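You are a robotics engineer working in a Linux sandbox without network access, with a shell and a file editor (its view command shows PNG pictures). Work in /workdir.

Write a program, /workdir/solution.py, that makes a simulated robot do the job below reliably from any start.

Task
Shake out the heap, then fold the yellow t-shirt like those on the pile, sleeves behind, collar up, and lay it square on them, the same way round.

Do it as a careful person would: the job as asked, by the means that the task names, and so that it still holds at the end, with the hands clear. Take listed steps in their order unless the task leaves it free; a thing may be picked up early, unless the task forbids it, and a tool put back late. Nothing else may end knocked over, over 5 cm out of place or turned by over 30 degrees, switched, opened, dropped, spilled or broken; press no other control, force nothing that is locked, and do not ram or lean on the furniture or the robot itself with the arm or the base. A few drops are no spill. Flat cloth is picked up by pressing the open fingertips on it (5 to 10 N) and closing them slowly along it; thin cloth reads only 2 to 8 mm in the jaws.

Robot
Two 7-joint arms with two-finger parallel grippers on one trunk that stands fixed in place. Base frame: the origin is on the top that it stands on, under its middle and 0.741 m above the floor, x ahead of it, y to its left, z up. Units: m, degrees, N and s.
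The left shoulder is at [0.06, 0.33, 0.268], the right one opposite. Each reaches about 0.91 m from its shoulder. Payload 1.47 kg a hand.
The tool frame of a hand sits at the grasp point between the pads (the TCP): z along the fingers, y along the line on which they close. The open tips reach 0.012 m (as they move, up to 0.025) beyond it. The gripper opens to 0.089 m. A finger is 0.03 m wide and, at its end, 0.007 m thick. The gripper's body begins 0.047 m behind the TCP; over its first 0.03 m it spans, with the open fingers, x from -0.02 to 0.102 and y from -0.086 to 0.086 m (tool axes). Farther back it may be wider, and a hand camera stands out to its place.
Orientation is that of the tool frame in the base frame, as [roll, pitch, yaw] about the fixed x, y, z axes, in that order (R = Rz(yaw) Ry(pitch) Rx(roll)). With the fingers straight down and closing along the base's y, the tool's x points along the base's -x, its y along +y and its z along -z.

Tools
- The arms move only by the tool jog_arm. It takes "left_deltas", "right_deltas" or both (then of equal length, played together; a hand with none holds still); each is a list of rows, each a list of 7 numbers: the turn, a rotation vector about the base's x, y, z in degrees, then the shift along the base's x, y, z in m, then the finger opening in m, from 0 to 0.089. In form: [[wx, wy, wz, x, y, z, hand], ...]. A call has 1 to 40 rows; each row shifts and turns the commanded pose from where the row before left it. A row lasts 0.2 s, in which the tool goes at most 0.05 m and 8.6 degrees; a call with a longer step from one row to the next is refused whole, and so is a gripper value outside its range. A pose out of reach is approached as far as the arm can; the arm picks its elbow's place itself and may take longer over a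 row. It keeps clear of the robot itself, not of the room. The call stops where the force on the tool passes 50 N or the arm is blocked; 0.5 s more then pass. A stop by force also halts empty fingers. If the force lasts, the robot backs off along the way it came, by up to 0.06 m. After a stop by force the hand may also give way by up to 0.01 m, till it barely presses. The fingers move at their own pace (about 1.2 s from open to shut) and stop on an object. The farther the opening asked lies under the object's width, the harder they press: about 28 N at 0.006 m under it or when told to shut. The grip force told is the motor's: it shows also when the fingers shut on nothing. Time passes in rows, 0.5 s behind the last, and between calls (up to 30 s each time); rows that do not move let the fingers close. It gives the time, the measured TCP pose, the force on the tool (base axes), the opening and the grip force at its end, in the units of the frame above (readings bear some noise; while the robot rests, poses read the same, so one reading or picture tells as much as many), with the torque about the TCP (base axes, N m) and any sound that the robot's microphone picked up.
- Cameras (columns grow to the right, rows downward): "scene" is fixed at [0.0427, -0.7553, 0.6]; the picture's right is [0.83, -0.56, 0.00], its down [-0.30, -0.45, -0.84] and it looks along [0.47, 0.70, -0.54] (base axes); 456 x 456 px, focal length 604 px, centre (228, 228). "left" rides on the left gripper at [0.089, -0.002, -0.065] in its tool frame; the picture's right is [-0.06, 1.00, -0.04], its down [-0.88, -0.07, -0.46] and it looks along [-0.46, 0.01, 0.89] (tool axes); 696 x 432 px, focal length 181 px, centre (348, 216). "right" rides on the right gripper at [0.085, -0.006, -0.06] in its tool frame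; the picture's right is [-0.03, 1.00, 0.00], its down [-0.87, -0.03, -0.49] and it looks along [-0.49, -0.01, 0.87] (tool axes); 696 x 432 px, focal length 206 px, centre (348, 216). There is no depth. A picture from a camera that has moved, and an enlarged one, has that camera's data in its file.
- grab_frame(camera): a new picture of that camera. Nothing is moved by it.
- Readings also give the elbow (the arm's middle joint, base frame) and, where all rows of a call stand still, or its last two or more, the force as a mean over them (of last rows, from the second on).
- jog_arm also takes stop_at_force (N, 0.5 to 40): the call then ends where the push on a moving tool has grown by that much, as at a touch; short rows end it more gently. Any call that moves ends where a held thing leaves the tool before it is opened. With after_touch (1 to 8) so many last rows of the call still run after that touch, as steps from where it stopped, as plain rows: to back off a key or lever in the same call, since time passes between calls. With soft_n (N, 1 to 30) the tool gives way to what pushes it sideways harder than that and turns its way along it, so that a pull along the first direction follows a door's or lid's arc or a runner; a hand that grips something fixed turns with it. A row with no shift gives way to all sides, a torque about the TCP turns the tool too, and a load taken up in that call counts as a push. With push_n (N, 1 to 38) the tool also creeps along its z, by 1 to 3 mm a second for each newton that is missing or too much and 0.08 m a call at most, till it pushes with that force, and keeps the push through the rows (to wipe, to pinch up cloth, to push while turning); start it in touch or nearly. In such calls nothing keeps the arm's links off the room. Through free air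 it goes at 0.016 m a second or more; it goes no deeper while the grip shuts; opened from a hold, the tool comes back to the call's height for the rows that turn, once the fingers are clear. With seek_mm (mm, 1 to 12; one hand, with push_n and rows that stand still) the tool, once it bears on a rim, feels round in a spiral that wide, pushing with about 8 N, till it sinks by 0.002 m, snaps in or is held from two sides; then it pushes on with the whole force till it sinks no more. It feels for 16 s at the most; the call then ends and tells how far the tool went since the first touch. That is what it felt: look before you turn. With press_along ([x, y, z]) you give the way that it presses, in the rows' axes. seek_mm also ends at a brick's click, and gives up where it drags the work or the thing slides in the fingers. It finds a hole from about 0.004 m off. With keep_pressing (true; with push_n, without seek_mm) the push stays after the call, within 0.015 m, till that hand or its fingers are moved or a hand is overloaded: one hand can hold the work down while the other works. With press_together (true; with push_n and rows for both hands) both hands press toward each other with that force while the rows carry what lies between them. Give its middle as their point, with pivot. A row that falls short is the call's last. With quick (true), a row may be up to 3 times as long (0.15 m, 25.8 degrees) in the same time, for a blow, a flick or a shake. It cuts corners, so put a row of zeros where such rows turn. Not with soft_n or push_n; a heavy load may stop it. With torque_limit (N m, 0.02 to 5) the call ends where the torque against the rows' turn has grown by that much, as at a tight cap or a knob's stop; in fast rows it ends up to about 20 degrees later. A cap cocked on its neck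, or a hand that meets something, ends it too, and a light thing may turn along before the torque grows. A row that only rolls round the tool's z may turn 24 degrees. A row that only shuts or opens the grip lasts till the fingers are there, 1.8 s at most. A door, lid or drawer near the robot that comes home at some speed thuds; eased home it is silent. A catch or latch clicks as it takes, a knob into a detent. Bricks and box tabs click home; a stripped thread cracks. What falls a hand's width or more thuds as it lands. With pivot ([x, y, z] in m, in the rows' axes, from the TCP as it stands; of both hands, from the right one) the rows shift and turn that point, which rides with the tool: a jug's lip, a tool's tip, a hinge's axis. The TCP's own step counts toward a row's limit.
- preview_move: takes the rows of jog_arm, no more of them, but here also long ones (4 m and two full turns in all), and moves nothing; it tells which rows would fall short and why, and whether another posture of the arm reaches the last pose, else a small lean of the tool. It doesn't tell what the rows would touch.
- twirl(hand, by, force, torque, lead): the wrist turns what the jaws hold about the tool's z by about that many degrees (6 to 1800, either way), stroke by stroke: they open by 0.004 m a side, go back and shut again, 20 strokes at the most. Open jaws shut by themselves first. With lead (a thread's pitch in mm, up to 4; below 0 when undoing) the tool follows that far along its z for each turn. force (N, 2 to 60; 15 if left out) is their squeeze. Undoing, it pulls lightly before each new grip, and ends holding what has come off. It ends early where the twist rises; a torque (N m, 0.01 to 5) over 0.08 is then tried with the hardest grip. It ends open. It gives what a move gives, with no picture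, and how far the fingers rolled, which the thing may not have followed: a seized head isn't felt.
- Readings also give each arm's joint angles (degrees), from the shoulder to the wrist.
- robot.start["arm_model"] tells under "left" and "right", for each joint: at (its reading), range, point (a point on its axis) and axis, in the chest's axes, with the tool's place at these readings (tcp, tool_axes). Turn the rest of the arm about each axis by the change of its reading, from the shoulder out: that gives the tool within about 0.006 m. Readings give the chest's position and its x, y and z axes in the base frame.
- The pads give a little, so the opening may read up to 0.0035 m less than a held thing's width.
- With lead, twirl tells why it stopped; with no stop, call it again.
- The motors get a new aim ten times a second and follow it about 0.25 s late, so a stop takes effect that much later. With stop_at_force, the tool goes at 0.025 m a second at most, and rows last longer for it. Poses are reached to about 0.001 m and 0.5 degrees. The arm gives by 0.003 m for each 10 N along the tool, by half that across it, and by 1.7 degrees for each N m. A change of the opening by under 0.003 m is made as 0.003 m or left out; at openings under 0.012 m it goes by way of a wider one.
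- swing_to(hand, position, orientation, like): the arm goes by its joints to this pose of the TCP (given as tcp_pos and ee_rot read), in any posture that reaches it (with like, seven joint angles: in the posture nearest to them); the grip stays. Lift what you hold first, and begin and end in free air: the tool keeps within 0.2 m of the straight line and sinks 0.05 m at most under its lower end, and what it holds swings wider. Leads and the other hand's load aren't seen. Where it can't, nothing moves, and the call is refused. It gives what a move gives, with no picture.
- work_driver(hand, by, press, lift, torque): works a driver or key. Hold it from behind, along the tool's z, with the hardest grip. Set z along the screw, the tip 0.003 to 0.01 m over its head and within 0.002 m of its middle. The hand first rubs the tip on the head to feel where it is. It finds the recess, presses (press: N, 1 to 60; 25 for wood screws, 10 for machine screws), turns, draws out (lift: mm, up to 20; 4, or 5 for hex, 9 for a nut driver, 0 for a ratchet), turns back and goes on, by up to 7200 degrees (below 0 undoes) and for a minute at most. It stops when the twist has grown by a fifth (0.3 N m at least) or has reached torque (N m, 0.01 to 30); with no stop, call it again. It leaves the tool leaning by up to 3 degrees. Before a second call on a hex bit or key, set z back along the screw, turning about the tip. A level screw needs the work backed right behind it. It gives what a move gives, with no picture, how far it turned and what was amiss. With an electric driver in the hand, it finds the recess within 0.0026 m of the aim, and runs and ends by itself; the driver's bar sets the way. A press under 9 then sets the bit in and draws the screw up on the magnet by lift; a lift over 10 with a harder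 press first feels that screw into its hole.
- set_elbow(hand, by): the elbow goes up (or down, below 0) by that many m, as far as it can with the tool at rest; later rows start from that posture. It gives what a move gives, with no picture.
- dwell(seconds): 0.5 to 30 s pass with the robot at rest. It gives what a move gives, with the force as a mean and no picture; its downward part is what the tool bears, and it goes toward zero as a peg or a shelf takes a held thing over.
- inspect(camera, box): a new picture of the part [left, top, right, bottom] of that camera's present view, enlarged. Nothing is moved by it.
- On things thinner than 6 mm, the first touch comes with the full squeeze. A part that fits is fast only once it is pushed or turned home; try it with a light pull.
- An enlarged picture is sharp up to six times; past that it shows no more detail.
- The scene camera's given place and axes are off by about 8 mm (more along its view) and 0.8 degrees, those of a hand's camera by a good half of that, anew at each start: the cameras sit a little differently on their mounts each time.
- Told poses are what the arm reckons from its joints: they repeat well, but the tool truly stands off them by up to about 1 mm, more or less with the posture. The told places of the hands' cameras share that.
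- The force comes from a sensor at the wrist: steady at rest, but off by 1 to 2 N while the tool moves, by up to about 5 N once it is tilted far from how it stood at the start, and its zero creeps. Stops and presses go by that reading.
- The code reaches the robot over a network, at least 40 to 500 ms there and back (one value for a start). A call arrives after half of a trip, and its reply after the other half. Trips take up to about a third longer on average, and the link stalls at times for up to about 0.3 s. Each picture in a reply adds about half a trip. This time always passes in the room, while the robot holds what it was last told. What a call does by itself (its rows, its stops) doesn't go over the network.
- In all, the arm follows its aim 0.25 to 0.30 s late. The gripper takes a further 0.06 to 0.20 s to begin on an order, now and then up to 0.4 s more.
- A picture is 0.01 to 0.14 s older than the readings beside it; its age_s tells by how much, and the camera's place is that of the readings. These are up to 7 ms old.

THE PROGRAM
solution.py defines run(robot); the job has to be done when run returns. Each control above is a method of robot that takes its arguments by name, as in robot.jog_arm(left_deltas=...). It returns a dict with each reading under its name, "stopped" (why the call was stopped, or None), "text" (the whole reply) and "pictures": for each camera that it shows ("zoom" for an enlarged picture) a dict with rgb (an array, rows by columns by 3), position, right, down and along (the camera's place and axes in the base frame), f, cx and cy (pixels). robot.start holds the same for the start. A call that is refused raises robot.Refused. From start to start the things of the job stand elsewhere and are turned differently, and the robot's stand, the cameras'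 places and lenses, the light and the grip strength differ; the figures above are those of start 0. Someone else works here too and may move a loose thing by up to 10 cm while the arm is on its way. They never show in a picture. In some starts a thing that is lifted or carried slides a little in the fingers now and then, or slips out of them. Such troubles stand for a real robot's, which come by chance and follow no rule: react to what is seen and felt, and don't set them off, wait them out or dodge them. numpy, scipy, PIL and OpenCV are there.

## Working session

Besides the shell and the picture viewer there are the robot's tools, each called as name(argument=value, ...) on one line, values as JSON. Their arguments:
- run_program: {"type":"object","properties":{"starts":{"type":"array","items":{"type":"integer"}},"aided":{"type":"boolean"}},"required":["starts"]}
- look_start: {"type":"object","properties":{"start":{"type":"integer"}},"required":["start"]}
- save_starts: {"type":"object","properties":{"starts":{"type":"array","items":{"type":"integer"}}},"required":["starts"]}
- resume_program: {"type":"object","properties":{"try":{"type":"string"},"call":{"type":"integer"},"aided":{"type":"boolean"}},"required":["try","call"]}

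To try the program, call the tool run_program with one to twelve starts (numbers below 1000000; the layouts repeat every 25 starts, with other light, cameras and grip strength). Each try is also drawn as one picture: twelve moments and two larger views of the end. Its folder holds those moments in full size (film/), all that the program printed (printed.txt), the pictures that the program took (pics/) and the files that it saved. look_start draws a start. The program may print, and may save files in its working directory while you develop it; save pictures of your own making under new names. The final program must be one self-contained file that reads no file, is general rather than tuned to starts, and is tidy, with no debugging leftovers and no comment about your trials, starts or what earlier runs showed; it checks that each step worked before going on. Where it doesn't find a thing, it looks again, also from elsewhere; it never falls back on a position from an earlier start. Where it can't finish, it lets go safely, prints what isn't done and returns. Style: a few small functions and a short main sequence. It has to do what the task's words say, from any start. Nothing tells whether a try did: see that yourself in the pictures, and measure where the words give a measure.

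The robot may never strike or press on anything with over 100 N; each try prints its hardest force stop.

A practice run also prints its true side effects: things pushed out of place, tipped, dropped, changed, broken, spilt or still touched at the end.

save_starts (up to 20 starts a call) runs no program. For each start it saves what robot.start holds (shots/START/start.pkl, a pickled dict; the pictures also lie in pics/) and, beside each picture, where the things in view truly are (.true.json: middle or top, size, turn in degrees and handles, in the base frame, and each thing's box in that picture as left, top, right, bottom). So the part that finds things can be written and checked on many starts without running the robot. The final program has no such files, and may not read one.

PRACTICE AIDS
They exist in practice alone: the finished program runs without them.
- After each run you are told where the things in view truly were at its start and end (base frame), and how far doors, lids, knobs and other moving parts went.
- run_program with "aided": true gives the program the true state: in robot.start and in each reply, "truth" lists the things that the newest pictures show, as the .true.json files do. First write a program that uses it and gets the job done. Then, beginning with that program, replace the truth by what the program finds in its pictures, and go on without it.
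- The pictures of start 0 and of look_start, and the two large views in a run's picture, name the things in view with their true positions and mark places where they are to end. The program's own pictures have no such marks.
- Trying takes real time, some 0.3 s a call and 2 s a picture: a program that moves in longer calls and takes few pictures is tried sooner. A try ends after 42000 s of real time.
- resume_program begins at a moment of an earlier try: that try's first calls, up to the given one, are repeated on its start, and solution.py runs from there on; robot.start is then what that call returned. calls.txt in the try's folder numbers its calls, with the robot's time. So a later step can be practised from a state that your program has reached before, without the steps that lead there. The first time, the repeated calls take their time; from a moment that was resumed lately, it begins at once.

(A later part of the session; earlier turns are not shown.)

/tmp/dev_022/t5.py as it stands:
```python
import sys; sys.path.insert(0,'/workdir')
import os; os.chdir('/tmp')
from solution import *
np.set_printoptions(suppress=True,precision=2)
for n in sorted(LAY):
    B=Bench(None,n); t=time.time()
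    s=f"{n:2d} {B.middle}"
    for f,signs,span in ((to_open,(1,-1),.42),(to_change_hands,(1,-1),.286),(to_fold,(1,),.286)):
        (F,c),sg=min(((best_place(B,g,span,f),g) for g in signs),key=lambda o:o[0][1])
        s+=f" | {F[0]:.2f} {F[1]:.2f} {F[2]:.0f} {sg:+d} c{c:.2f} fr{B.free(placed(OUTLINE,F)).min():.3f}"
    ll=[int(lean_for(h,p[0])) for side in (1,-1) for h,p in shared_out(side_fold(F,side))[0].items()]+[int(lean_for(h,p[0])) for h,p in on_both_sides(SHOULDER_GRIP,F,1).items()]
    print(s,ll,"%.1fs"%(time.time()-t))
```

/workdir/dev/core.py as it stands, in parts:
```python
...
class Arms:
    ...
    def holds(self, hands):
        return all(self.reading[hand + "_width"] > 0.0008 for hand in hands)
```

```bash
cd /workdir && cat dev/hold.py | head -40; cat dev/cam.py dev/table.py dev/prn.py dev/mask.py dev/shape.py dev/see.py
```

```text
    def press(self, hands, force):
        """Lets the fingertips sink till they bear on what is under them."""
        for rows in (3, 4, 6, 10, 10):
            self.shift(hands, [0, 0, 0], rows, push_n=force)
            if all(self.reading[hand + "_wrist_force"][2] > 0.6 * force for hand in hands):
                break

    def pinch(self, poses, opening):
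        """Presses the open fingertips on the cloth at these poses and closes them slowly."""
        self.opening.update(dict.fromkeys(poses, opening))
        self.travel(poses)
        if not self.move({hand: pose + [0, 0, 0.006, 0, 0, 0] for hand, pose in poses.items()}):
            raise Failed("the hands do not get down to the cloth")
        self.press(poses, 7)
        self.opening.update(dict.fromkeys(poses, 0.0))
        widths = np.r_[np.arange(opening - 0.005, 0.012, -0.005), 0, 0]
        self.jog(dict.fromkeys(poses, [[0, 0, 0.3 * (-1) ** k, 0, 0, 0, w] for k, w in enumerate(widths)]), push_n=7)

    def carry(self, ways, step=0.035, **options):
        if not (self.move(ways, step, **options) and self.holds(ways)):
            raise Failed("the shirt slipped or the arms were stopped")

    def release(self, hands):
        self.opening.update(dict.fromkeys(hands, 0.035))
        self.jog({hand: [np.r_[0, 0, 0, self.tcp(hand)[1].apply([0, 0, -back])] for back in [0.002] * 4 + [0.03] * 2]
                  for hand in hands})


# ---------------------------------------------------------------- pictures

def project(picture, points):
    """Columns and rows of base-frame points; far outside the picture for those behind the camera."""
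    ray = np.asarray(points, float) - picture["position"]
    depth = np.maximum(ray @ picture["along"], 1e-3)[..., None]
    return np.stack([ray @ picture["right"], ray @ picture["down"]], -1) * picture["f"] / depth + [picture["cx"], picture["cy"]]


def remounted(picture, error):
    """The picture with its camera shifted and turned a little, in the camera's own axes."""
    names = ("right", "down", "along")
    axes = np.array([picture[name] for name in names])
    turned = Rotation.from_rotvec(error[3:]).apply(np.eye(3)) @ axes
    return {**picture, **dict(zip(names, turned)), "position": picture["position"] + error[:3] @ axes}


def on_level(picture, pixels, height):
    """The points at a height that these pixels show."""
    rays = (pixels - [picture["cx"], picture["cy"]]) / picture["f"] @ [picture["right"], picture["down"]] + picture["along"]
    return (picture["position"] + rays * (height - picture["position"][2]) / rays[..., 2:])[..., :2]


def box_round(picture, centre, radius):
    """The part of a picture that shows a round patch of the table."""
    size = np.array(picture["rgb"].shape[1::-1])
    rim = project(picture, at_height(centre[:2] + radius * unit(np.arange(0, 360, 20)), 0.01))
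    box = size * min(1, (np.ptp(rim, axis=0) / size).max())
    corner = np.clip((rim.min(0) + rim.max(0) - box) / 2, 0, size - box)
    return [int(v) for v in (*corner, *(corner + box))]


def grid(frame, half, cell):
    """The base-frame points of a square raster round a frame; rows run across it, columns along it."""
    steps = np.arange(-half, half + cell / 2, cell)
    return placed(np.stack(np.meshgrid(steps, steps), -1), frame)


def from_above(picture, points, height):
    """A hand picture's log colours at the points of a level raster, and where they are seen clear of the fingers."""
    points = at_height(points, height)
    pixels = (project(picture, points) - 0.5).astype(np.float32)
    colours = cv2.remap(picture["rgb"].astype(np.float32), pixels, None, cv2.INTER_LINEAR,
                        borderMode=cv2.BORDER_REPLICATE)
    seen = np.all((pixels >= 0) & (pixels <= np.array(picture["rgb"].shape[1::-1]) - 1), -1)
    return np.log(colours + 12), seen & past_fingers(picture, points)


def past_fingers(picture, points):
    """Whether the lines of sight to these points pass the open fingers."""
    tcp, axes = picture["tcp"][0], picture["tcp"][1].as_matrix()
    eye, ray = (picture["position"] - tcp) @ axes, (points - picture["position"]) @ axes
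    crossing = eye + ray * eye[0] / np.maximum(-ray[..., :1], 1e-6)
    return crossing[..., 2] > np.interp(np.abs(crossing[..., 1]), [0.029, 0.03, 0.075, 0.15], [-0.025, 0.036, 0.036, -0.025])


def blur(image, sigma):
    return cv2.GaussianBlur(np.asarray(image, np.float32), (0, 0), sigma)


def grown(mask, cells):
    """The mask grown by so many cells, or shrunk if below 0."""
    if cells < 0:
        return ~grown(~mask, -cells)
    return cv2.distanceTransform((~mask).astype(np.uint8), cv2.DIST_L2, 5) <= cells


def largest(mask, where=True):
    """The patch of the mask that has the most cells in a region."""
    labels = ndimage.label(mask)[0]
    return mask & (labels == np.bincount(labels[mask & where], minlength=1).argmax())


def agreed(masks, seen):
    """The cells that are in the masks of all views that see them."""
    return np.any(seen, 0) & np.all(np.array(masks) | ~np.array(seen), 0)


def light(colours):
    return colours[..., :2].mean(-1)


def off_robot(points):
    """How far points of the table lie from the feet of the arms and of the trunk."""
    plates = [off_box(points[..., :2] - base, [0.085, 0.068]) for base in BASE.values()]
    return np.min(plates + [norm(points[..., :2]) - 0.06], 0)


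def off_box(points, half):
    beyond = np.abs(points) - half
    return norm(np.maximum(beyond, 0)) + np.minimum(beyond.max(-1), 0)


def find_table(pictures, height):
    """The frame of the table's top, along its grain, and its half sizes as far as it is seen."""
    points = grid([0.3, 0, 0], 0.9, 0.004)
    near = (norm(points) < 0.42) & (points[..., 0] > 0.16)
    wood, seen, slopes = [], [], 0
    for picture in pictures:
        colours, visible = from_above(picture, points, height)
        colours = blur(colours - np.median(colours[visible & near], 0), 1)
        dy, dx = np.gradient(light(colours))
        wood.append((light(colours) > -0.55) & (np.hypot(dx, dy) < 0.07) & (chroma(colours)[..., 1] < 0.22))
        seen.append(visible & (points[..., 0] > 0.16))
        slopes = slopes + visible * (dx + 1j * dy) ** 2 / (dx ** 2 + dy ** 2 + 1e-5)
    top = grown(largest(grown(agreed(wood, seen), -5), near), 6)
    grain = np.degrees(np.angle(slopes[grown(top, -5)].sum())) / 2 + 90
    cells = np.vstack([points[top], *[base - [0.08, 0] for base in BASE.values()]])

    def box_at(angle):
        turned = local(cells, [0, 0, angle])
        middle, half = (turned.min(0) + turned.max(0)) / 2, np.ptp(turned, axis=0) / 2
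        return (off_box(turned - middle, half) > -0.012).sum(), np.r_[placed(middle, [0, 0, angle]), angle], half

    return max(map(box_at, grain + np.arange(-8, 8, 0.5)), key=lambda box: box[0])[1:]


def chroma(colours):
    return np.ascontiguousarray(colours[..., ::2] - colours[..., 1:2])


def print_chroma(points):
    """The look of the pinwheel on a shirt's chest, at points along and across from its middle."""
    red, blue, white, yellow = (0.9, -0.1), (-0.2, 0.4), (0, -0.05), (0.1, -0.8)
    sectors = np.float32([white, blue, white, red])[(bearing(points) // 45).astype(int) % 4]
    return np.where(np.abs(points).max(-1, keepdims=True) < PRINT_SIZE / 2, sectors, np.float32(yellow))


def find_print(picture, height, around, radius):
    """The frame of the best pinwheel near a point, up to a half turn, and how well it matches (1 at best)."""
    points = grid([*around[:2], 0], radius + 0.06, 0.004)
    colours, seen = from_above(picture, points, height)
    best = (-1, None)
    for angle in range(0, 180, 10):
        pattern = blur(print_chroma(grid([0, 0, -angle], 0.06, 0.004)), 0.7)
        match = cv2.matchTemplate(chroma(colours), pattern, cv2.TM_CCOEFF_NORMED) * seen[15:-15, 15:-15]
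        if match.max() > best[0]:
            best = match.max(), np.r_[points[15:-15, 15:-15].reshape(-1, 2)[match.argmax()], angle]
    pattern = blur(print_chroma(grid([0, 0, 0], 0.06, 0.0005)), 2.5)[::3, ::3]

    def mismatch(change):
        patch = from_above(picture, grid(best[1] + change * [0.002, 0.002, 3], 0.06, 0.0015), height)[0]
        return -cv2.matchTemplate(chroma(patch), pattern, cv2.TM_CCOEFF_NORMED).item()

    fit = optimize.minimize(mismatch, np.zeros(3), method="Nelder-Mead", options={"initial_simplex": np.eye(4, 3), "xatol": 0.02})
    return best[1] + fit.x * [0.002, 0.002, 3], -fit.fun


def tidied(mask, cells):
    """The largest patch of the mask, without gaps, holes and thin parts."""
    closed = ndimage.binary_fill_holes(grown(grown(mask, 2), -2))
    return grown(largest(grown(closed, -cells)), 1.5 * cells) & closed


def roughness(colours, seen):
    """How much more the light varies along the raster's rows than it does on bare wood."""
    rough = np.log(blur(np.abs(cv2.Sobel(blur(light(colours), 1.4), -1, 2, 0)), 1.5) + 1e-4)
    return np.minimum(rough - np.percentile(blur(rough, 3)[seen], 25), 1.5) if seen.any() else 0


def cloth_odds(colours, cloth, wood):
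    """Log odds that a cell is cloth rather than wood, with their colours learnt from two samples."""
    colours = blur(colours, 0.7)
    if cloth.any():
        cloth = cloth & (norm(chroma(colours) - np.median(chroma(colours)[cloth], 0)) < 0.25)
    if min(cloth.sum(), wood.sum()) < 100:
        return 0
    cloth, wood = colours[cloth], colours[wood]
    way = np.linalg.solve((np.cov(cloth.T) + np.cov(wood.T) + 1e-5 * np.eye(3)) / 2, cloth.mean(0) - wood.mean(0))
    return np.clip((colours - (cloth.mean(0) + wood.mean(0)) / 2) @ way, -5, 5)


def find_cloth(pictures, points, height, region):
    """The points that are cloth in all pictures, of a raster along the grain: wood is smooth that way, cloth is not."""
    colours, seen = zip(*[from_above(picture, points, height) for picture in pictures])
    seen = [part & region for part in seen]
    rough = sum(s * roughness(c, s) for c, s in zip(colours, seen)) / np.maximum(np.sum(seen, 0), 1)
    mask, bare = tidied(blur(rough, 3) > 0.6, 12), blur(rough, 3) < 0.3
    for _ in range(3):
        odds = [cloth_odds(c, s & grown(mask, -6), s & bare & ~grown(mask, 3)) + np.clip(5 * (rough - 0.68), -3, 1)
                for c, s in zip(colours, seen)]
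        mask = tidied(agreed([tidied(s & (blur(o, 1) > 0), 3) for o, s in zip(odds, seen)], seen), 3)
        bare = grown(mask, 30) & (blur(rough, 2) < 0.9)
    return points[mask]


# ---------------------------------------------------------------- the shirt's shape

CELL = 0.002


def edge(cells, frame, start, direction, width=0.05):
    """Where the cloth ends, going from a point of a frame in a direction; in that frame's coordinates."""
    lane = local(local(cells, frame), np.r_[start, direction])
    inside = (lane[:, 0] > 0) * np.maximum(1 - np.abs(2 * lane[:, 1] / width), 0)
    return start + unit(direction) * inside.sum() * CELL ** 2 * 2 / width


def far_corners(cells, used):
    """Two places to take the cloth by: just inside pointed corners that lie far apart, other than the last pair."""
    rim = cells[spatial.ConvexHull(cells).vertices]
    distances = norm(rim[:, None] - cells)
    blunt = 0.25 * (distances < 0.04).sum(1) * CELL ** 2 / (np.pi * 0.04 ** 2)
    again = (norm(rim[:, None] - np.reshape(used, (-1, 2))) < 0.08).any(1)
    merit = norm(rim[:, None] - rim) - blunt - blunt[:, None] - again * again[:, None]
    return np.array([cells[distances[k] < 0.038].mean(0) for k in np.unravel_index(merit.argmax(), merit.shape)])


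def find_hem(cells):
    """The frame at the middle of the hem, pointing up the shirt; None unless the lower body lies open."""
    def fit(angle):
        along, across = local(cells[::3], np.r_[0, 0, angle]).T
        start = np.quantile(along, min(0.03 * WIDTH / CELL ** 2 / len(cells), 1)) - 0.03
        along, across = along[along < start + 0.2], across[along < start + 0.2]
        middle = np.median(across)
        inside = (np.abs(across - middle) < WIDTH / 2) & (along > start)
        misfit = 1 + (len(inside) - 2 * inside.sum()) * 3 * CELL ** 2 / (0.2 * WIDTH)
        return misfit, np.r_[placed([start, middle], [0, 0, angle]), angle]

    misfit, hem = min(map(fit, range(360)), key=lambda found: found[0])
    return hem if misfit < 0.12 else None


def hem_corner(cells, hem, side):
    """The place to pinch at a corner of the hem."""
    across = edge(cells, hem, [0.045, 0], 90 * side)[1]
    return placed([edge(cells, hem, [0.1, across - 0.04 * side], 180)[0] + 0.011, across - 0.011 * side, 0], hem)


def side_edges(cells, frame, stations):
    """How far across the left and the right edge lie, at some distances along a frame."""
    return np.array([[edge(cells, frame, [along, 0], 90 * side)[1] for along in stations] for side in (1, -1)])


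def centred(cells, frame, stations):
    """The frame moved onto the hem, and onto the line that runs between the side edges and through the collar."""
    points = local(cells, frame)
    collar = points[points[:, 0] > points[:, 0].max() - 0.05].mean(0)
    slope, across = np.polyfit([*stations, collar[0]], [*side_edges(cells, frame, stations).mean(0), collar[1]], 1)
    start = edge(cells, frame, [0.1, across], 180, 0.14)
    return np.r_[placed(start, frame), frame[2] + np.degrees(slope)]


# ---------------------------------------------------------------- the bench

def looking(left, right):
    """Both hands' poses, from their fingertips' x, y, z, the bearing of the camera and the lean toward it."""
    return {hand: np.r_[view[:4], view[4] * unit(view[3])] for hand, view in zip(HANDS, (left, right))}


SURVEYS = [looking([0.39, 0.21, 0.55, -30, 24], [0.39, -0.26, 0.55, 11, 17]),
           looking([0.33, 0.4, 0.55, 30, 10], [0.33, -0.4, 0.55, -30, 10]),
           looking([0.5, 0.2, 0.5, -20, 20], [0.5, -0.2, 0.5, 20, 20])]


def mount_errors(views):
    """The errors of both cameras' mounts that make views (camera, picture, frame) of a print agree, and its height."""
    def misfits(guess):
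        rows = []
        for camera, picture, frame in views:
            pixels = project(picture, placed([[0, 0, PILE_HEIGHT], [0.05, 0, PILE_HEIGHT]], frame))
            middle, ahead = on_level(remounted(picture, guess[4:].reshape(2, 6)[camera]), pixels, guess[3])
            rows += [*(middle - guess[:2]) / 0.0007, wrap(2 * (bearing(ahead - middle) - guess[2]))]
        return np.r_[rows, guess[4:] / np.tile([0.004, 0.004, 0.006, 0.008, 0.008, 0.008], 2)]

    fit = optimize.least_squares(misfits, np.r_[views[0][2], PILE_HEIGHT, np.zeros(12)])
    if np.abs(fit.fun).max() > 6:
        raise Failed("the views of the pile do not agree")
    return fit.x[4:].reshape(2, 6), fit.x[3]


class Bench:
    """What the hands' cameras tell of the table, the pile and the shirt. The pile's frame points to its collars."""

    def __init__(self, arms):
        self.arms, self.errors = arms, np.zeros((2, 6))
        mark = self.search_print()
        views = []
        for height, heading in ((0.45, 25), (0.2, 25), (0.2, 140), (0.45, 140)):
            self.stand_round(mark, height, heading)
            for camera, picture in enumerate(self.close_ups(mark, 0.13)):
                frame, match = find_print(picture, PILE_HEIGHT, mark, 0.04)
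                if match > 0.8:
                    views.append((camera, picture, frame))
        if len(views) < 5:
            raise Failed("the pile is not seen clearly")
        self.errors, self.pile_z = mount_errors(views)
        self.z = self.pile_z - PILE_HEIGHT
        self.stand(SURVEYS[0])
        self.table, self.half = find_table(self.pictures, self.z)
        mark[2] += 180 * (local(self.cloth(mark, 0.17, self.pile_z, self.on_table), mark)[:, 0].sum() < 0)
        self.pile = np.r_[placed(-PRINT_ON_PILE, mark), mark[2]]
        points = grid([0.4, 0, 0], 0.4, 0.01).reshape(-1, 2)
        self.middle = points[(self.free(points) - 0.3 * norm(points - [0.4, 0])).argmax()]

    def on_table(self, points):
        return np.minimum(-off_box(local(points, self.table), self.half), off_robot(points))

    def free(self, points):
        """How far points lie inside the free part of the table."""
        return np.minimum(self.on_table(points), off_box(local(points, self.pile), PILE_HALF))

    def stand(self, poses):
        """Takes the open hands to these poses and a picture with each."""
        self.arms.opening.update(dict.fromkeys(HANDS, OPEN))
        self.arms.travel(poses)
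        self.pictures = self.trued(self.arms.robot.grab_frame(camera=hand)["pictures"][hand] for hand in HANDS)

    def stand_round(self, point, height, heading):
        tips = [np.r_[max(point[0], 0.33), point[1] + 0.22 * side, height] for side in (1, -1)]
        self.stand({hand: np.r_[tip, -side * heading, 15 * unit(bearing(point[:2] - tip[:2]))]
                    for hand, tip, side in zip(HANDS, tips, (1, -1))})

    def trued(self, pictures):
        return [{**remounted(picture, error), "tcp": self.arms.tcp(hand)}
                for hand, picture, error in zip(HANDS, pictures, self.errors)]

    def close_ups(self, centre, radius):
        return self.trued(self.arms.robot.inspect(camera=hand, box=box_round(whole, centre, radius))["pictures"]["zoom"]
                          for hand, whole in zip(HANDS, self.pictures))

    def cloth(self, centre, radius, height, region):
        points = grid([*centre[:2], self.table[2]], radius, CELL)
        return find_cloth(self.close_ups(centre, radius), points, height, region(points) > 0.003)

    def print_near(self, frame, height, radius):
        """The frame of a print near this one and turned like it, as both cameras see it; None if there is none."""
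        found = [find_print(picture, height, frame, radius) for picture in self.close_ups(frame, radius + 0.09)]
        best = max(match for _, match in found)
        frames = [np.r_[f[:2], frame[2] + wrap(2 * (f[2] - frame[2])) / 2] for f, match in found if match > best - 0.12]
        return np.mean(frames, 0) if best > 0.65 else None

    def search_print(self):
        for survey in SURVEYS:
            self.stand(survey)
            for picture in self.pictures:
                mark = self.print_near(find_print(picture, PILE_HEIGHT, [0.3, 0], 0.6)[0], PILE_HEIGHT, 0.04)
                if mark is not None:
                    return mark
        raise Failed("the pile is not to be seen")

    def shirt(self, expected):
        """The points of the table that the shirt covers. The pile is found anew too, as it may have been moved."""
        for survey in SURVEYS:
            self.stand(survey)
            mark = self.print_near(np.r_[placed(PRINT_ON_PILE, self.pile), self.pile[2]], self.pile_z, 0.12)
            if mark is None:
                continue
            self.pile = np.r_[placed(-PRINT_ON_PILE, mark), mark[2]]
            centre, radius = expected, 0.33 if survey is SURVEYS[0] else 0.55
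            for _ in range(3):
                cells = self.cloth(centre, radius, self.z + 0.004, self.free)
                if len(cells) * CELL ** 2 < 0.015:
                    break
                middle, reach = cv2.minEnclosingCircle(cells.astype(np.float32))
                if 0.02 < radius - reach - norm(middle - centre) and radius < reach + 0.12:
                    return cells
                centre, radius = np.array(middle), reach + 0.06
        raise Failed("the shirt or the pile is not to be seen")
```

```bash
cd /workdir && cat dev/b.sh dev/mk.sh dev/dbg.py dev/dbg2.py dev/t5.py
```

```text
/workdir/dev/mk.sh core hold cam table prn mask shape see job "$@"
#!/bin/bash
cd /workdir/dev; cat $(for f in "$@"; do echo $f.py; done) > ../solution.py; python3 -c "import sys; sys.path.insert(0,'/workdir'); import solution"


import os, pickle, time
START = int(os.getcwd().split("start")[-1].split("_")[0]) if "start" in os.getcwd() else -1
DATA = {}
def log(*a):
    with open("log.txt", "a") as f: print(*a, file=f)
_jog = Arms.jog
def jog(self, rows, **o):
    t = time.time()
    ok = _jog(self, rows, **o)
    r = self.reading
    log("jog", len(next(iter(rows.values()))), o, "%.0fs t=%.1f" % (time.time() - t, r["t"]), *[(h[0], np.round(self.pose(h), 3).tolist(), r[h + "_wrist_force"], r[h + "_width"], [int(j) for j in r[h + "_joint angles"]]) for h in rows])
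    if not ok:
        m = "STOP t=%.1f %s %s" % (r["t"], r["stopped"], [l[:160] for l in r["text"].split("\n") if "reach" in l])
        log(m); print(m)
    return ok
Arms.jog = jog
def keep(name, value):
    DATA[name] = value
    pickle.dump(DATA, open("d.pkl", "wb"))
def note(*a):
    a = [np.round(x, 3).tolist() if isinstance(x, (np.ndarray, np.floating, float)) else x for x in a]
    log("##", *a)
COUNT = [0]
_find_cloth = find_cloth
def find_cloth(pictures, points, height, region):
    t = time.process_time(); c = _find_cloth(pictures, points, height, region)
    name = "c%02d" % COUNT[0]; COUNT[0] += 1
    pickle.dump((pictures, points[[0, 0, -1], [0, -1, 0]], height, np.packbits(region), c.astype(np.float32)), open(name + ".pkl", "wb"))
    F = np.r_[points[0, 0], bearing(points[0, -1] - points[0, 0])]
    m = np.zeros(region.shape, bool); ij = np.round(local(c, F) / CELL).astype(int); m[ij[:, 1], ij[:, 0]] = True
    ims = []
    for p in pictures:
        col, seen = from_above(p, points, height)
        im = np.clip(np.exp(col) - 12, 0, 255).astype(np.uint8)[..., ::-1].copy(); im[~(seen & region)] //= 2; im[grown(m, 1) & ~m] = (255, 0, 0); ims.append(im[::-1])
    cv2.imwrite("v_" + name + ".png", np.hstack(ims)); note(name, len(c) * CELL ** 2, time.process_time() - t)
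    return c
def traced(name, show, owner=None):
    f = getattr(owner, name) if owner else globals()[name]
    def g(*a, **k):
        r = f(*a, **k); note(name, *show(r, *a)); return r
    if owner: setattr(owner, name, g)
    else: globals()[name] = g
traced("find_print", lambda r, *a: r)
traced("find_hem", lambda r, c: [r] + ([] if r is None else [side_edges(c, r, [.05, .12, .2]), np.array([edge(c, r, [.2, s], 0, .03)[0] for s in (.075, -.075)])]))
traced("best_place", lambda r, *a: (a[-1].__name__, *r))
traced("mount_errors", lambda r, v: (len(v), *r))
traced("centred", lambda r, c, *a: (r, side_edges(c, r, [.04, .12, .21, .3, .37])))
traced("stretch", lambda r, *a: [r])
traced("pinch", lambda r, A, poses, o: [o, [A.reading[h + "_width"] for h in poses], np.array([A.pose(h)[2] for h in poses])], Arms)
traced("shirt", lambda r, B, *a: [B.pile, B.z, B.pile_z, keep("bench", {k: v for k, v in vars(B).items() if k not in ("arms",)})], Bench)
def report(B, wanted, mark, cells):
    q = local(cells, B.pile)
    print("end", None if mark is None else (np.round(local(mark, wanted), 3), round(mark[2] - wanted[2], 1)), np.round(q.min(0), 3), np.round(q.max(0), 3), "pile", np.round(B.pile, 3), round(B.z, 4), round(B.pile_z, 4))
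    keep("end", (B.close_ups(B.pile, 0.17), B.pile, B.pile_z))
import sys; sys.path.insert(0,'/workdir')
import os,pickle; os.chdir('/tmp')
from solution import *
np.set_printoptions(suppress=True,precision=2)
LAY=pickle.load(open('/workdir/dev/layouts.pkl','rb')); TB=pickle.load(open('/workdir/dev/tables.pkl','rb'))
def bench(n):
    B=Bench.__new__(Bench); B.pile=np.array(LAY[n]['pile']); B.table,B.half=[v for k,v in TB.items() if int(k[4:])%25==n][0]; B.z=0; B.pile_z=.032
    G=grid([0.4, 0, 0], 0.4, 0.01).reshape(-1, 2); B.middle=G[(B.free(G) - 0.3 * norm(G - [0.4, 0])).argmax()]
    return B
if __name__=='__main__':
  for n in map(int,sys.argv[1:] or sorted(LAY)):
    B=bench(n); s=f"{n:2d} {B.middle}"
    for f,L,sg,span in ((to_open,SHORT_LAYING,-1,.42),(to_change_hands,LAYING,1,.298),(to_fold,LAYING,-1,.298)):
        F,c=best_place(B,L,sg,span,f)
        s+=f" | {F[0]:.2f} {F[1]:.2f} {F[2]:.0f} c{c:.1f} a{f(F):.1f} fr{B.free(placed(OUTLINE*[L[0,0]/.47,1],F)).min():.3f}"
    print(s)
```

```bash
cd /workdir && grep -n "def holds" -A3 dev/*.py solution.py | head -30; python3 -m pyflakes solution.py 2>&1 | head
```

```text
dev/core.py:232:    def holds(self, hands):
dev/core.py-233-        return all(self.reading[hand + "_width"] > 0.0008 for hand in hands)
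--
solution.py:232:    def holds(self, hands):
solution.py-233-        return all(self.reading[hand + "_width"] > 0.0008 for hand in hands)
solution.py-234-
solution.py-235-    def press(self, hands, force):
python3.13: No module named pyflakes
```

```bash
cd /workdir && python3 - <<'E'
s=open('dev/core.py').read()
s=s.replace('''    def holds(self, hands):
        return all(self.reading[hand + "_width"] > 0.0008 for hand in hands)
''','''    def holds(self, hands, thickness=0.0008):
        return all(self.opening[hand] == 0 and self.reading[hand + "_width"] > thickness for hand in hands)
''')
open('dev/core.py','w').write(s)
E
dev/b.sh dbg dbg2
cat > dev/lint.py <<'E'
import ast,sys,builtins,symtable
src=open('/workdir/solution.py').read()
top=symtable.symtable(src,'s','exec')
names={s.get_name() for s in top.get_symbols() if s.is_assigned() or s.is_imported() or s.is_namespace()}|set(dir(builtins))
used=set()
def walk(t):
    for s in t.get_symbols():
        if s.is_global() and s.is_referenced():
            used.add(s.get_name())
            if s.get_name() not in names: print('undefined',s.get_name(),'in',t.get_name())
        if t.get_type()=='function' and s.is_local() and not s.is_referenced() and s.get_name()!='_' and not any(s.get_name() in c.get_identifiers() for c in t.get_children()): print('unused local',s.get_name(),'in',t.get_name())
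    for c in t.get_children(): walk(c)
walk(top)
print('unused',[s.get_name() for s in top.get_symbols() if s.get_name() not in used and not s.is_referenced()])
T=ast.parse(src); attrs={n.attr for n in ast.walk(T) if isinstance(n,ast.Attribute)}
print('unused methods',[f.name for c in T.body if isinstance(c,ast.ClassDef) for f in c.body if isinstance(f,ast.FunctionDef) and f.name not in attrs and f.name!='__init__'])
print('long',[i+1 for i,l in enumerate(src.split('\n')) if len(l)>120])
E
python3 dev/lint.py
```

```text
unused local elbow in arm_balls
unused local paths in shared_out
unused local first in jog
unused local step in move
unused local turn in move
unused local .0 in genexpr
unused local way in travel
unused local by in shift
unused local rows in shift
unused local .0 in genexpr
unused local .0 in genexpr
unused local height in find_cloth
unused local region in find_cloth
unused local bare in find_cloth
unused local .0 in genexpr
unused local cells in side_edges
unused local frame in side_edges
unused local stations in side_edges
unused local side in side_edges
unused local .0 in genexpr
unused local point in stand_round
unused local height in stand_round
unused local heading in stand_round
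unused local .0 in genexpr
unused local height in print_near
unused local .0 in genexpr
unused local frames in side_fold
unused local side in side_fold
unused local swing in side_fold
unused local which in part
unused local .0 in genexpr
unused local side in to_fold
unused local .0 in genexpr
unused local hem in lay_by_hem
unused local .0 in genexpr
unused local .0 in genexpr
unused local a in lambda
unused local a in lambda
unused local a in lambda
unused local r in lambda
unused local A in lambda
unused local r in lambda
unused local a in lambda
unused ['run', 'START']
unused methods []
long [225, 269, 282, 316, 407, 697, 700, 748, 901, 918, 924, 934, 939, 940, 943]
```

run_program(starts=[500,501,502,503,504,505])

```text
start 500: the program ran to its end; ended at 265 s after 167 calls; force stops 0; side effects: none; picture: runs/029_start500/film.png
truly, at the start (base frame, m): yellow t-shirt middle [0.413, -0.262, 0.031], its own corners (two of the hem, then the upper outer ends) [[0.353, -0.211, 0.0], [0.411, -0.255, 0.0], [0.382, -0.368, 0.0], [0.426, -0.169, 0.0]], the middle of its top edge [0.459, -0.336, 0.004], 20% lying open; folded t-shirt middle [0.213, 0.15, 0.03], turned 113.0 degrees
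truly, at the end (base frame, m): yellow t-shirt middle [0.226, 0.157, 0.056], its own corners (two of the hem, then the upper outer ends) [[0.152, 0.097, 0.051], [0.136, 0.196, 0.053], [0.194, 0.102, 0.07], [0.191, 0.154, 0.054]], the middle of its top edge [0.126, 0.102, 0.042], 28% lying open
end (array([0.008, 0.005]), np.float64(1.2)) [-0.123 -0.104] [0.113 0.095] pile [2.15000e-01 1.51000e-01 2.03353e+02] -0.0013 0.0367

start 501: the program ran to its end; ended at 200 s after 135 calls; force stops 0; side effects: none; picture: runs/029_start501/film.png
truly, at the start (base frame, m): yellow t-shirt middle [0.461, -0.301, 0.022], its own corners (two of the hem, then the upper outer ends) [[0.424, -0.231, -0.008], [0.461, -0.293, -0.008], [0.392, -0.387, -0.009], [0.508, -0.219, -0.009]], the middle of its top edge [0.475, -0.387, -0.005], 21% lying open; folded t-shirt middle [0.29, 0.132, 0.021], turned 107.0 degrees; folded t-shirt middle [0.294, 0.138, 0.0], turned 105.0 degrees
truly, at the end (base frame, m): yellow t-shirt middle [0.457, -0.101, -0.003], its own corners (two of the hem, then the upper outer ends) [[0.698, -0.098, -0.008], [0.589, 0.113, 0.0], [0.314, -0.013, -0.009], [0.358, -0.132, -0.004]], the middle of its top edge [0.302, -0.223, -0.008], 71% lying open
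a side did not fold behind

start 502: the program ran to its end; ended at 44 s after 50 calls; force stops 0; side effects: none; picture: runs/029_start502/film.png
truly, at the start (base frame, m): yellow t-shirt middle [0.257, -0.275, 0.031], its own corners (two of the hem, then the upper outer ends) [[0.229, -0.201, 0.001], [0.258, -0.268, 0.001], [0.178, -0.352, 0.0], [0.314, -0.2, 0.0]], the middle of its top edge [0.261, -0.362, 0.005], 21% lying open; folded t-shirt middle [0.385, 0.188, 0.031], turned 115.0 degrees; folded t-shirt middle [0.384, 0.2, 0.009], turned 113.0 degrees
truly, at the end (base frame, m): yellow t-shirt middle [0.257, -0.275, 0.031], its own corners (two of the hem, then the upper outer ends) [[0.229, -0.201, 0.001], [0.258, -0.268, 0.001], [0.178, -0.352, 0.0], [0.314, -0.2, 0.0]], the middle of its top edge [0.261, -0.362, 0.005], 21% lying open; folded t-shirt middle [0.385, 0.188, 0.031], turned 115.0 degrees; folded t-shirt middle [0.384, 0.2, 0.009], turned 113.0 degrees
STOP t=38.9 None ['left hand out of reach, approached as far as the arm can: row 9 (row 9: the arm would meet the other arm; short by 0.054 m and 3.0 degrees)']
STOP t=39.9 None ['left hand out of reach, approached as far as the arm can: row 1 (row 1: the arm would meet the other arm; short by 0.009 m and 0.0 degrees)']
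STOP t=41.9 None ['left hand out of reach, approached as far as the arm can: row 4 (row 4: the arm would meet the other arm; short by 0.03 m and 1.0 degrees)']
the hands do not get down to the cloth
STOP t=43.6 None ['left hand out of reach, approached as far as the arm can: row 5 (row 5: the arm would meet the other arm; short by 0.024 m and 0.0 degrees)']

start 503: the program ran to its end; ended at 242 s after 168 calls; force stops 0; side effects: child tee is still touched; picture: runs/029_start503/film.png
truly, at the start (base frame, m): yellow t-shirt middle [0.478, -0.181, 0.03], its own corners (two of the hem, then the upper outer ends) [[0.407, -0.146, 0.0], [0.474, -0.174, 0.0], [0.472, -0.291, -0.001], [0.468, -0.087, -0.001]], the middle of its top edge [0.54, -0.242, 0.004], 21% lying open; folded t-shirt middle [0.224, 0.201, 0.03], turned 112.0 degrees; folded t-shirt middle [0.227, 0.208, 0.008], turned 109.0 degrees
truly, at the end (base frame, m): yellow t-shirt middle [0.236, 0.211, 0.057], its own corners (two of the hem, then the upper outer ends) [[0.188, 0.17, 0.051], [0.117, 0.272, 0.051], [0.193, 0.174, 0.069], [0.205, 0.222, 0.058]], the middle of its top edge [0.133, 0.169, 0.042], 28% lying open
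end (array([0.009, 0.   ]), np.float64(-1.4)) [-0.118 -0.113] [0.111 0.099] pile [2.24000e-01 2.01000e-01 2.02447e+02] -0.0026 0.0343

start 504: the program ran to its end; ended at 350 s after 232 calls; force stops 0; side effects: none; picture: runs/029_start504/film.png
truly, at the start (base frame, m): yellow t-shirt middle [0.39, -0.269, 0.023], its own corners (two of the hem, then the upper outer ends) [[0.331, -0.216, -0.007], [0.388, -0.262, -0.007], [0.354, -0.373, -0.008], [0.407, -0.176, -0.008]], the middle of its top edge [0.432, -0.345, -0.004], 21% lying open; folded t-shirt middle [0.215, 0.068, 0.022], turned 102.0 degrees; folded t-shirt middle [0.219, 0.075, 0.001], turned 100.0 degrees
truly, at the end (base frame, m): yellow t-shirt middle [0.389, -0.219, -0.004], its own corners (two of the hem, then the upper outer ends) [[0.422, -0.482, 0.003], [0.632, -0.272, 0.007], [0.428, -0.002, 0.009], [0.187, -0.261, -0.005]], the middle of its top edge [0.259, -0.073, -0.007], 91% lying open
the shirt does not come to lie flat

start 505: the program ran to its end; ended at 337 s after 231 calls; force stops 0; side effects: none; picture: runs/029_start505/film.png
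truly, at the start (base frame, m): yellow t-shirt middle [0.397, -0.376, 0.024], its own corners (two of the hem, then the upper outer ends) [[0.338, -0.323, -0.006], [0.395, -0.368, -0.006], [0.362, -0.48, -0.006], [0.413, -0.283, -0.006]], the middle of its top edge [0.441, -0.451, -0.002], 20% lying open; folded t-shirt middle [0.252, 0.111, 0.024], turned 159.0 degrees; folded t-shirt middle [0.243, 0.117, 0.003], turned 157.0 degrees
truly, at the end (base frame, m): yellow t-shirt middle [0.369, -0.215, -0.003], its own corners (two of the hem, then the upper outer ends) [[0.464, -0.46, -0.001], [0.643, -0.197, 0.0], [0.409, 0.036, 0.002], [0.163, -0.361, 0.002]], the middle of its top edge [0.202, -0.11, -0.005], 97% lying open
the shirt does not come to lie flat
```

View /workdir/runs/029_start500/film.png

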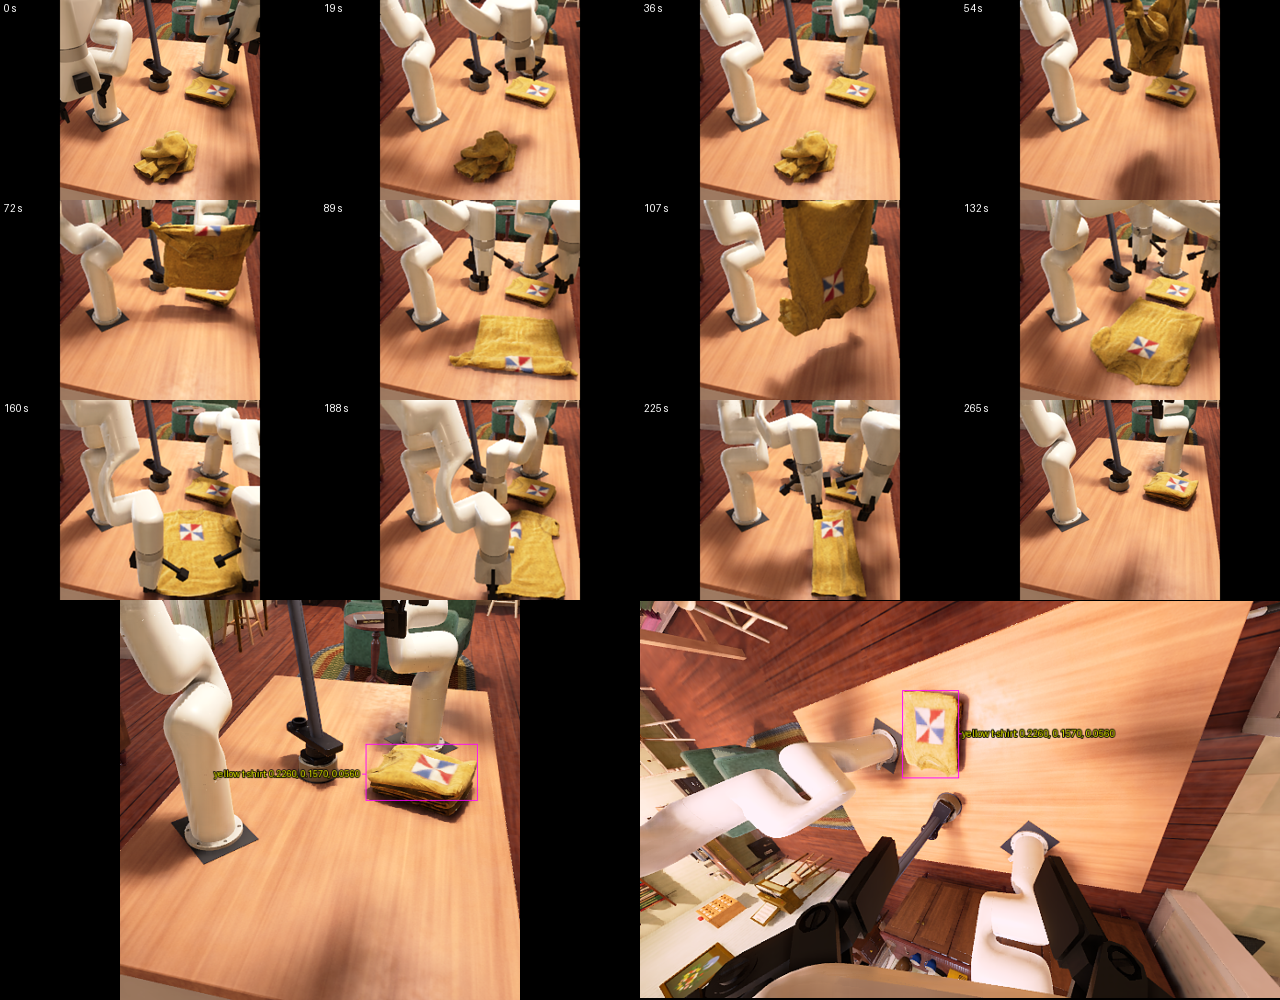

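```bash
cd /workdir; ls runs/029_start500 | tr '\n' ' '; for s in 500 504 505; do echo; echo == $s; grep '^##' runs/029_start$s/log.txt | grep -v -e find_print -e '## c[0-9]' | cut -c1-200; done
```

```text
c00.pkl c01.pkl c02.pkl c03.pkl c04.pkl c05.pkl c06.pkl c07.pkl c08.pkl calls.txt d.pkl film film.png log.txt pics printed.txt solution.py v_c00.png v_c01.png v_c02.png v_c03.png v_c04.png v_c05.png v_c06.png v_c07.png v_c08.png 
== 500
## mount_errors 8 [[0.002, 0.006, -0.008, -0.002, 0.005, -0.009], [0.001, 0.002, -0.003, -0.004, 0.002, 0.014]] 0.037
## shirt [0.215, 0.152, 203.423] 0.005 0.037 None
## find_hem None
## best_place to_open [0.496, -0.236, 135.0] 0.015
## pinch 0.04 [0.007, 0.0048] [0.004, 0.002]
## stretch 0.406
## shirt [0.214, 0.151, 203.469] -0.001 0.037 None
## find_hem [0.314, -0.027, 317.0] [[0.156, 0.16, 0.158], [-0.156, -0.159, -0.171]] [0.289, 0.285]
## best_place to_change_hands [0.301, 0.063, -67.5] 0.179
## pinch 0.032 [0.0037, 0.0033] [0.002, 0.002]
## shirt [0.214, 0.151, 203.418] -0.001 0.037 None
## find_hem [0.293, 0.066, 294.0] [[0.157, 0.159, 0.159], [-0.156, -0.158, -0.159]] [0.414, 0.421]
## best_place to_fold [0.575, -0.274, 142.5] 0.813
## pinch 0.032 [0.0048, 0.0041] [0.002, 0.002]
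## shirt [0.214, 0.151, 203.431] -0.001 0.037 None
## find_hem [0.59, -0.286, 141.0] [[0.159, 0.16, 0.16], [-0.162, -0.159, -0.157]] [0.42, 0.426]
## centred [0.59, -0.288, 140.061] [[0.158, 0.16, 0.162, 0.195, 0.175], [-0.162, -0.159, -0.155, -0.183, -0.175]]
## pinch 0.03 [0.0044, 0.0033] [0.002, 0.003]
## shirt [0.215, 0.151, 203.415] -0.001 0.037 None
## pinch 0.03 [0.0041, 0.0033] [0.002, 0.003]
## shirt [0.215, 0.151, 203.353] -0.001 0.037 None
## centred [0.585, -0.285, 139.473] [[0.082, 0.08, 0.08, 0.078, 0.079], [-0.083, -0.082, -0.079, -0.079, -0.08]]
## pinch 0.07 [0.007, 0.0067] [0.004, 0.004]

== 504
## mount_errors 8 [[-0.001, 0.0, 0.001, 0.01, -0.005, -0.009], [-0.001, -0.007, -0.008, -0.006, 0.009, -0.004]] 0.026
## shirt [0.216, 0.069, 192.161] -0.006 0.026 None
## find_hem None
## best_place to_open [0.586, -0.029, -135.0] 0.139
## pinch 0.04 [0.0044, 0.0061] [-0.003, -0.006]
## stretch 0.406
## shirt [0.216, 0.068, 192.314] -0.009 0.026 None
## find_hem [0.38, -0.218, 48.0] [[0.159, 0.161, 0.161], [-0.159, -0.156, -0.17]] [0.293, 0.279]
## best_place to_change_hands [0.281, -0.01, -52.5] 0.519
## pinch 0.032 [0.0024, 0.0024] [-0.006, -0.007]
## shirt [0.216, 0.069, 192.155] -0.01 0.026 None
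## find_hem [0.287, -0.014, 304.0] [[0.157, 0.163, 0.165], [-0.16, -0.157, -0.152]] [0.414, 0.41]
## best_place to_fold [0.526, -0.371, 135.0] 1.87
## pinch 0.032 [0.0024, 0.0044] [-0.005, -0.007]
## shirt [0.216, 0.069, 192.25] -0.01 0.026 None
## find_hem [0.522, -0.377, 133.0] [[0.154, 0.159, 0.167], [-0.163, -0.157, -0.149]] [0.413, 0.399]
## best_place to_change_hands [0.281, -0.01, -52.5] 0.511
## pinch 0.032 [0.0065, 0.0065] [0.002, -0.006]
## shirt [0.216, 0.069, 192.109] -0.009 0.026 None
## find_hem [0.293, -0.008, 305.0] [[0.151, 0.155, 0.18], [-0.153, -0.154, -0.177]] [0.365, 0.35]
## best_place to_fold [0.526, -0.371, 135.0] 1.87
## pinch 0.032 [0.0068, 0.0068] [-0.006, -0.004]
## shirt [0.216, 0.069, 192.281] -0.009 0.026 None
## find_hem [0.522, -0.374, 133.0] [[0.159, 0.158, 0.166], [-0.158, -0.162, -0.159]] [0.38, 0.379]
## best_place to_change_hands [0.281, -0.01, -52.5] 0.518
## pinch 0.032 [0.0048, 0.0061] [0.001, -0.006]
## shirt [0.216, 0.069, 192.14] -0.009 0.026 None
## find_hem None
## best_place to_open [0.586, -0.296, 135.0] 0.738
## pinch 0.04 [0.0044, 0.0044] [-0.005, -0.006]
## stretch 0.478
## shirt [0.216, 0.069, 192.178] -0.009 0.026 None
## find_hem [0.376, -0.08, 316.0] [[0.159, 0.158, 0.159], [-0.157, -0.159, -0.16]] [0.323, 0.314]
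## best_place to_change_hands [0.281, -0.01, -52.5] 0.517
## pinch 0.032 [0.0051, 0.0031] [-0.005, -0.006]
## shirt [0.216, 0.069, 192.234] -0.009 0.026 None
## find_hem [0.289, -0.008, 302.0] [[0.158, 0.165, 0.17], [-0.16, -0.159, -0.154]] [0.412, 0.403]
## best_place to_fold [0.526, -0.371, 135.0] 1.87
## pinch 0.032 [0.0037, 0.0054] [-0.006, -0.006]

== 505
## mount_errors 8 [[0.001, -0.003, -0.005, 0.005, 0.0, -0.004], [-0.002, -0.001, -0.005, 0.005, 0.002, 0.006]] 0.026
## shirt [0.254, 0.109, 249.666] -0.006 0.026 None
## find_hem None
## best_place to_open [0.601, -0.014, -135.0] 0.045
## pinch 0.04 [0.005, 0.005] [-0.002, -0.004]
## stretch 0.406
## shirt [0.254, 0.11, 249.665] -0.007 0.026 None
## find_hem [0.403, -0.201, 47.0] [[0.151, 0.157, 0.162], [-0.154, -0.152, -0.158]] [0.285, 0.278]
## best_place to_change_hands [0.266, -0.025, -52.5] 0.555
## pinch 0.032 [0.0026, 0.005] [-0.004, -0.004]
## shirt [0.254, 0.109, 249.677] -0.007 0.026 None
## find_hem [0.272, -0.025, 306.0] [[0.158, 0.157, 0.163], [-0.157, -0.154, -0.15]] [0.395, 0.4]
## best_place to_fold [0.56, -0.319, 142.5] 1.521
## pinch 0.032 [0.0033, 0.0033] [-0.004, -0.004]
## shirt [0.252, 0.11, 249.525] -0.007 0.026 None
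## find_hem [0.57, -0.331, 140.0] [[0.156, 0.16, 0.162], [-0.163, -0.156, -0.15]] [0.403, 0.404]
## best_place to_change_hands [0.266, -0.025, -52.5] 0.555
## pinch 0.032 [0.0026, 0.0043] [0.001, -0.004]
## shirt [0.252, 0.11, 249.526] -0.007 0.026 None
## find_hem [0.273, -0.028, 309.0] [[0.155, 0.159, 0.186], [-0.151, -0.153, -0.197]] [0.359, 0.347]
## best_place to_change_hands [0.266, -0.025, -52.5] 0.555
## pinch 0.032 [0.0063, 0.0053] [-0.004, -0.003]
## shirt [0.252, 0.11, 249.526] -0.007 0.026 None
## find_hem [0.272, -0.028, 305.0] [[0.158, 0.159, 0.215], [-0.154, -0.157, -0.203]] [0.343, 0.33]
## best_place to_change_hands [0.266, -0.025, -52.5] 0.555
## pinch 0.032 [0.0043, 0.005] [-0.003, -0.001]
## shirt [0.251, 0.11, 249.543] -0.006 0.026 None
## find_hem [0.194, -0.222, 17.0] [[0.166, 0.16, 0.17], [-0.166, -0.176, -0.175]] [0.323, 0.372]
## best_place to_change_hands [0.266, -0.025, -52.5] 0.555
## pinch 0.032 [0.0053, 0.0043] [-0.004, -0.003]
## shirt [0.251, 0.11, 249.584] -0.007 0.026 None
## find_hem [0.506, -0.023, 234.0] [[0.147, 0.153, 0.156], [-0.155, -0.147, -0.158]] [0.401, 0.394]
## best_place to_change_hands [0.266, -0.025, -52.5] 0.555
## pinch 0.032 [0.0036, 0.0053] [-0.004, -0.004]
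## shirt [0.252, 0.11, 249.56] -0.007 0.026 None
## find_hem [0.272, -0.034, 307.0] [[0.164, 0.153, 0.156], [-0.157, -0.16, -0.187]] [0.365, 0.381]
## best_place to_fold [0.545, -0.319, 142.5] 1.474
## pinch 0.032 [0.0026, 0.0043] [-0.003, -0.004]
```

```bash
cd /workdir && cat > dev/v.py <<'E'
# contact sheet of mask overlays: v.py out cols size run:idx,idx ...
import sys,cv2,glob,numpy as np
out,cols,size=sys.argv[1],int(sys.argv[2]),int(sys.argv[3]); ims=[]
for a in sys.argv[4:]:
    r,*rest=a.split(':'); d=sorted(glob.glob(f'/workdir/runs/*{r}'))[-1]
    fs=sorted(glob.glob(d+'/v_c*.png'))
    if rest and rest[0]: fs=[fs[int(k)] for k in rest[0].split(',') if int(k)<len(fs)]
    sides=rest[1] if len(rest)>1 else 'r'
    for f in fs:
        im=cv2.imread(f); w=im.shape[1]//2
        for s in sides:
            p=cv2.resize(im[:,w:] if s=='r' else im[:,:w],(size,size),interpolation=cv2.INTER_AREA)
            cv2.putText(p,r+' '+f[-6:-4]+s,(3,14),0,.45,(255,255,255),1); ims.append(p)
while len(ims)%cols: ims.append(0*ims[0])
cv2.imwrite(out,np.vstack([np.hstack(ims[i:i+cols]) for i in range(0,len(ims),cols)]))
E
python3 dev/v.py /tmp/a.png 6 260 504 505
```

```text
(no output)
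```

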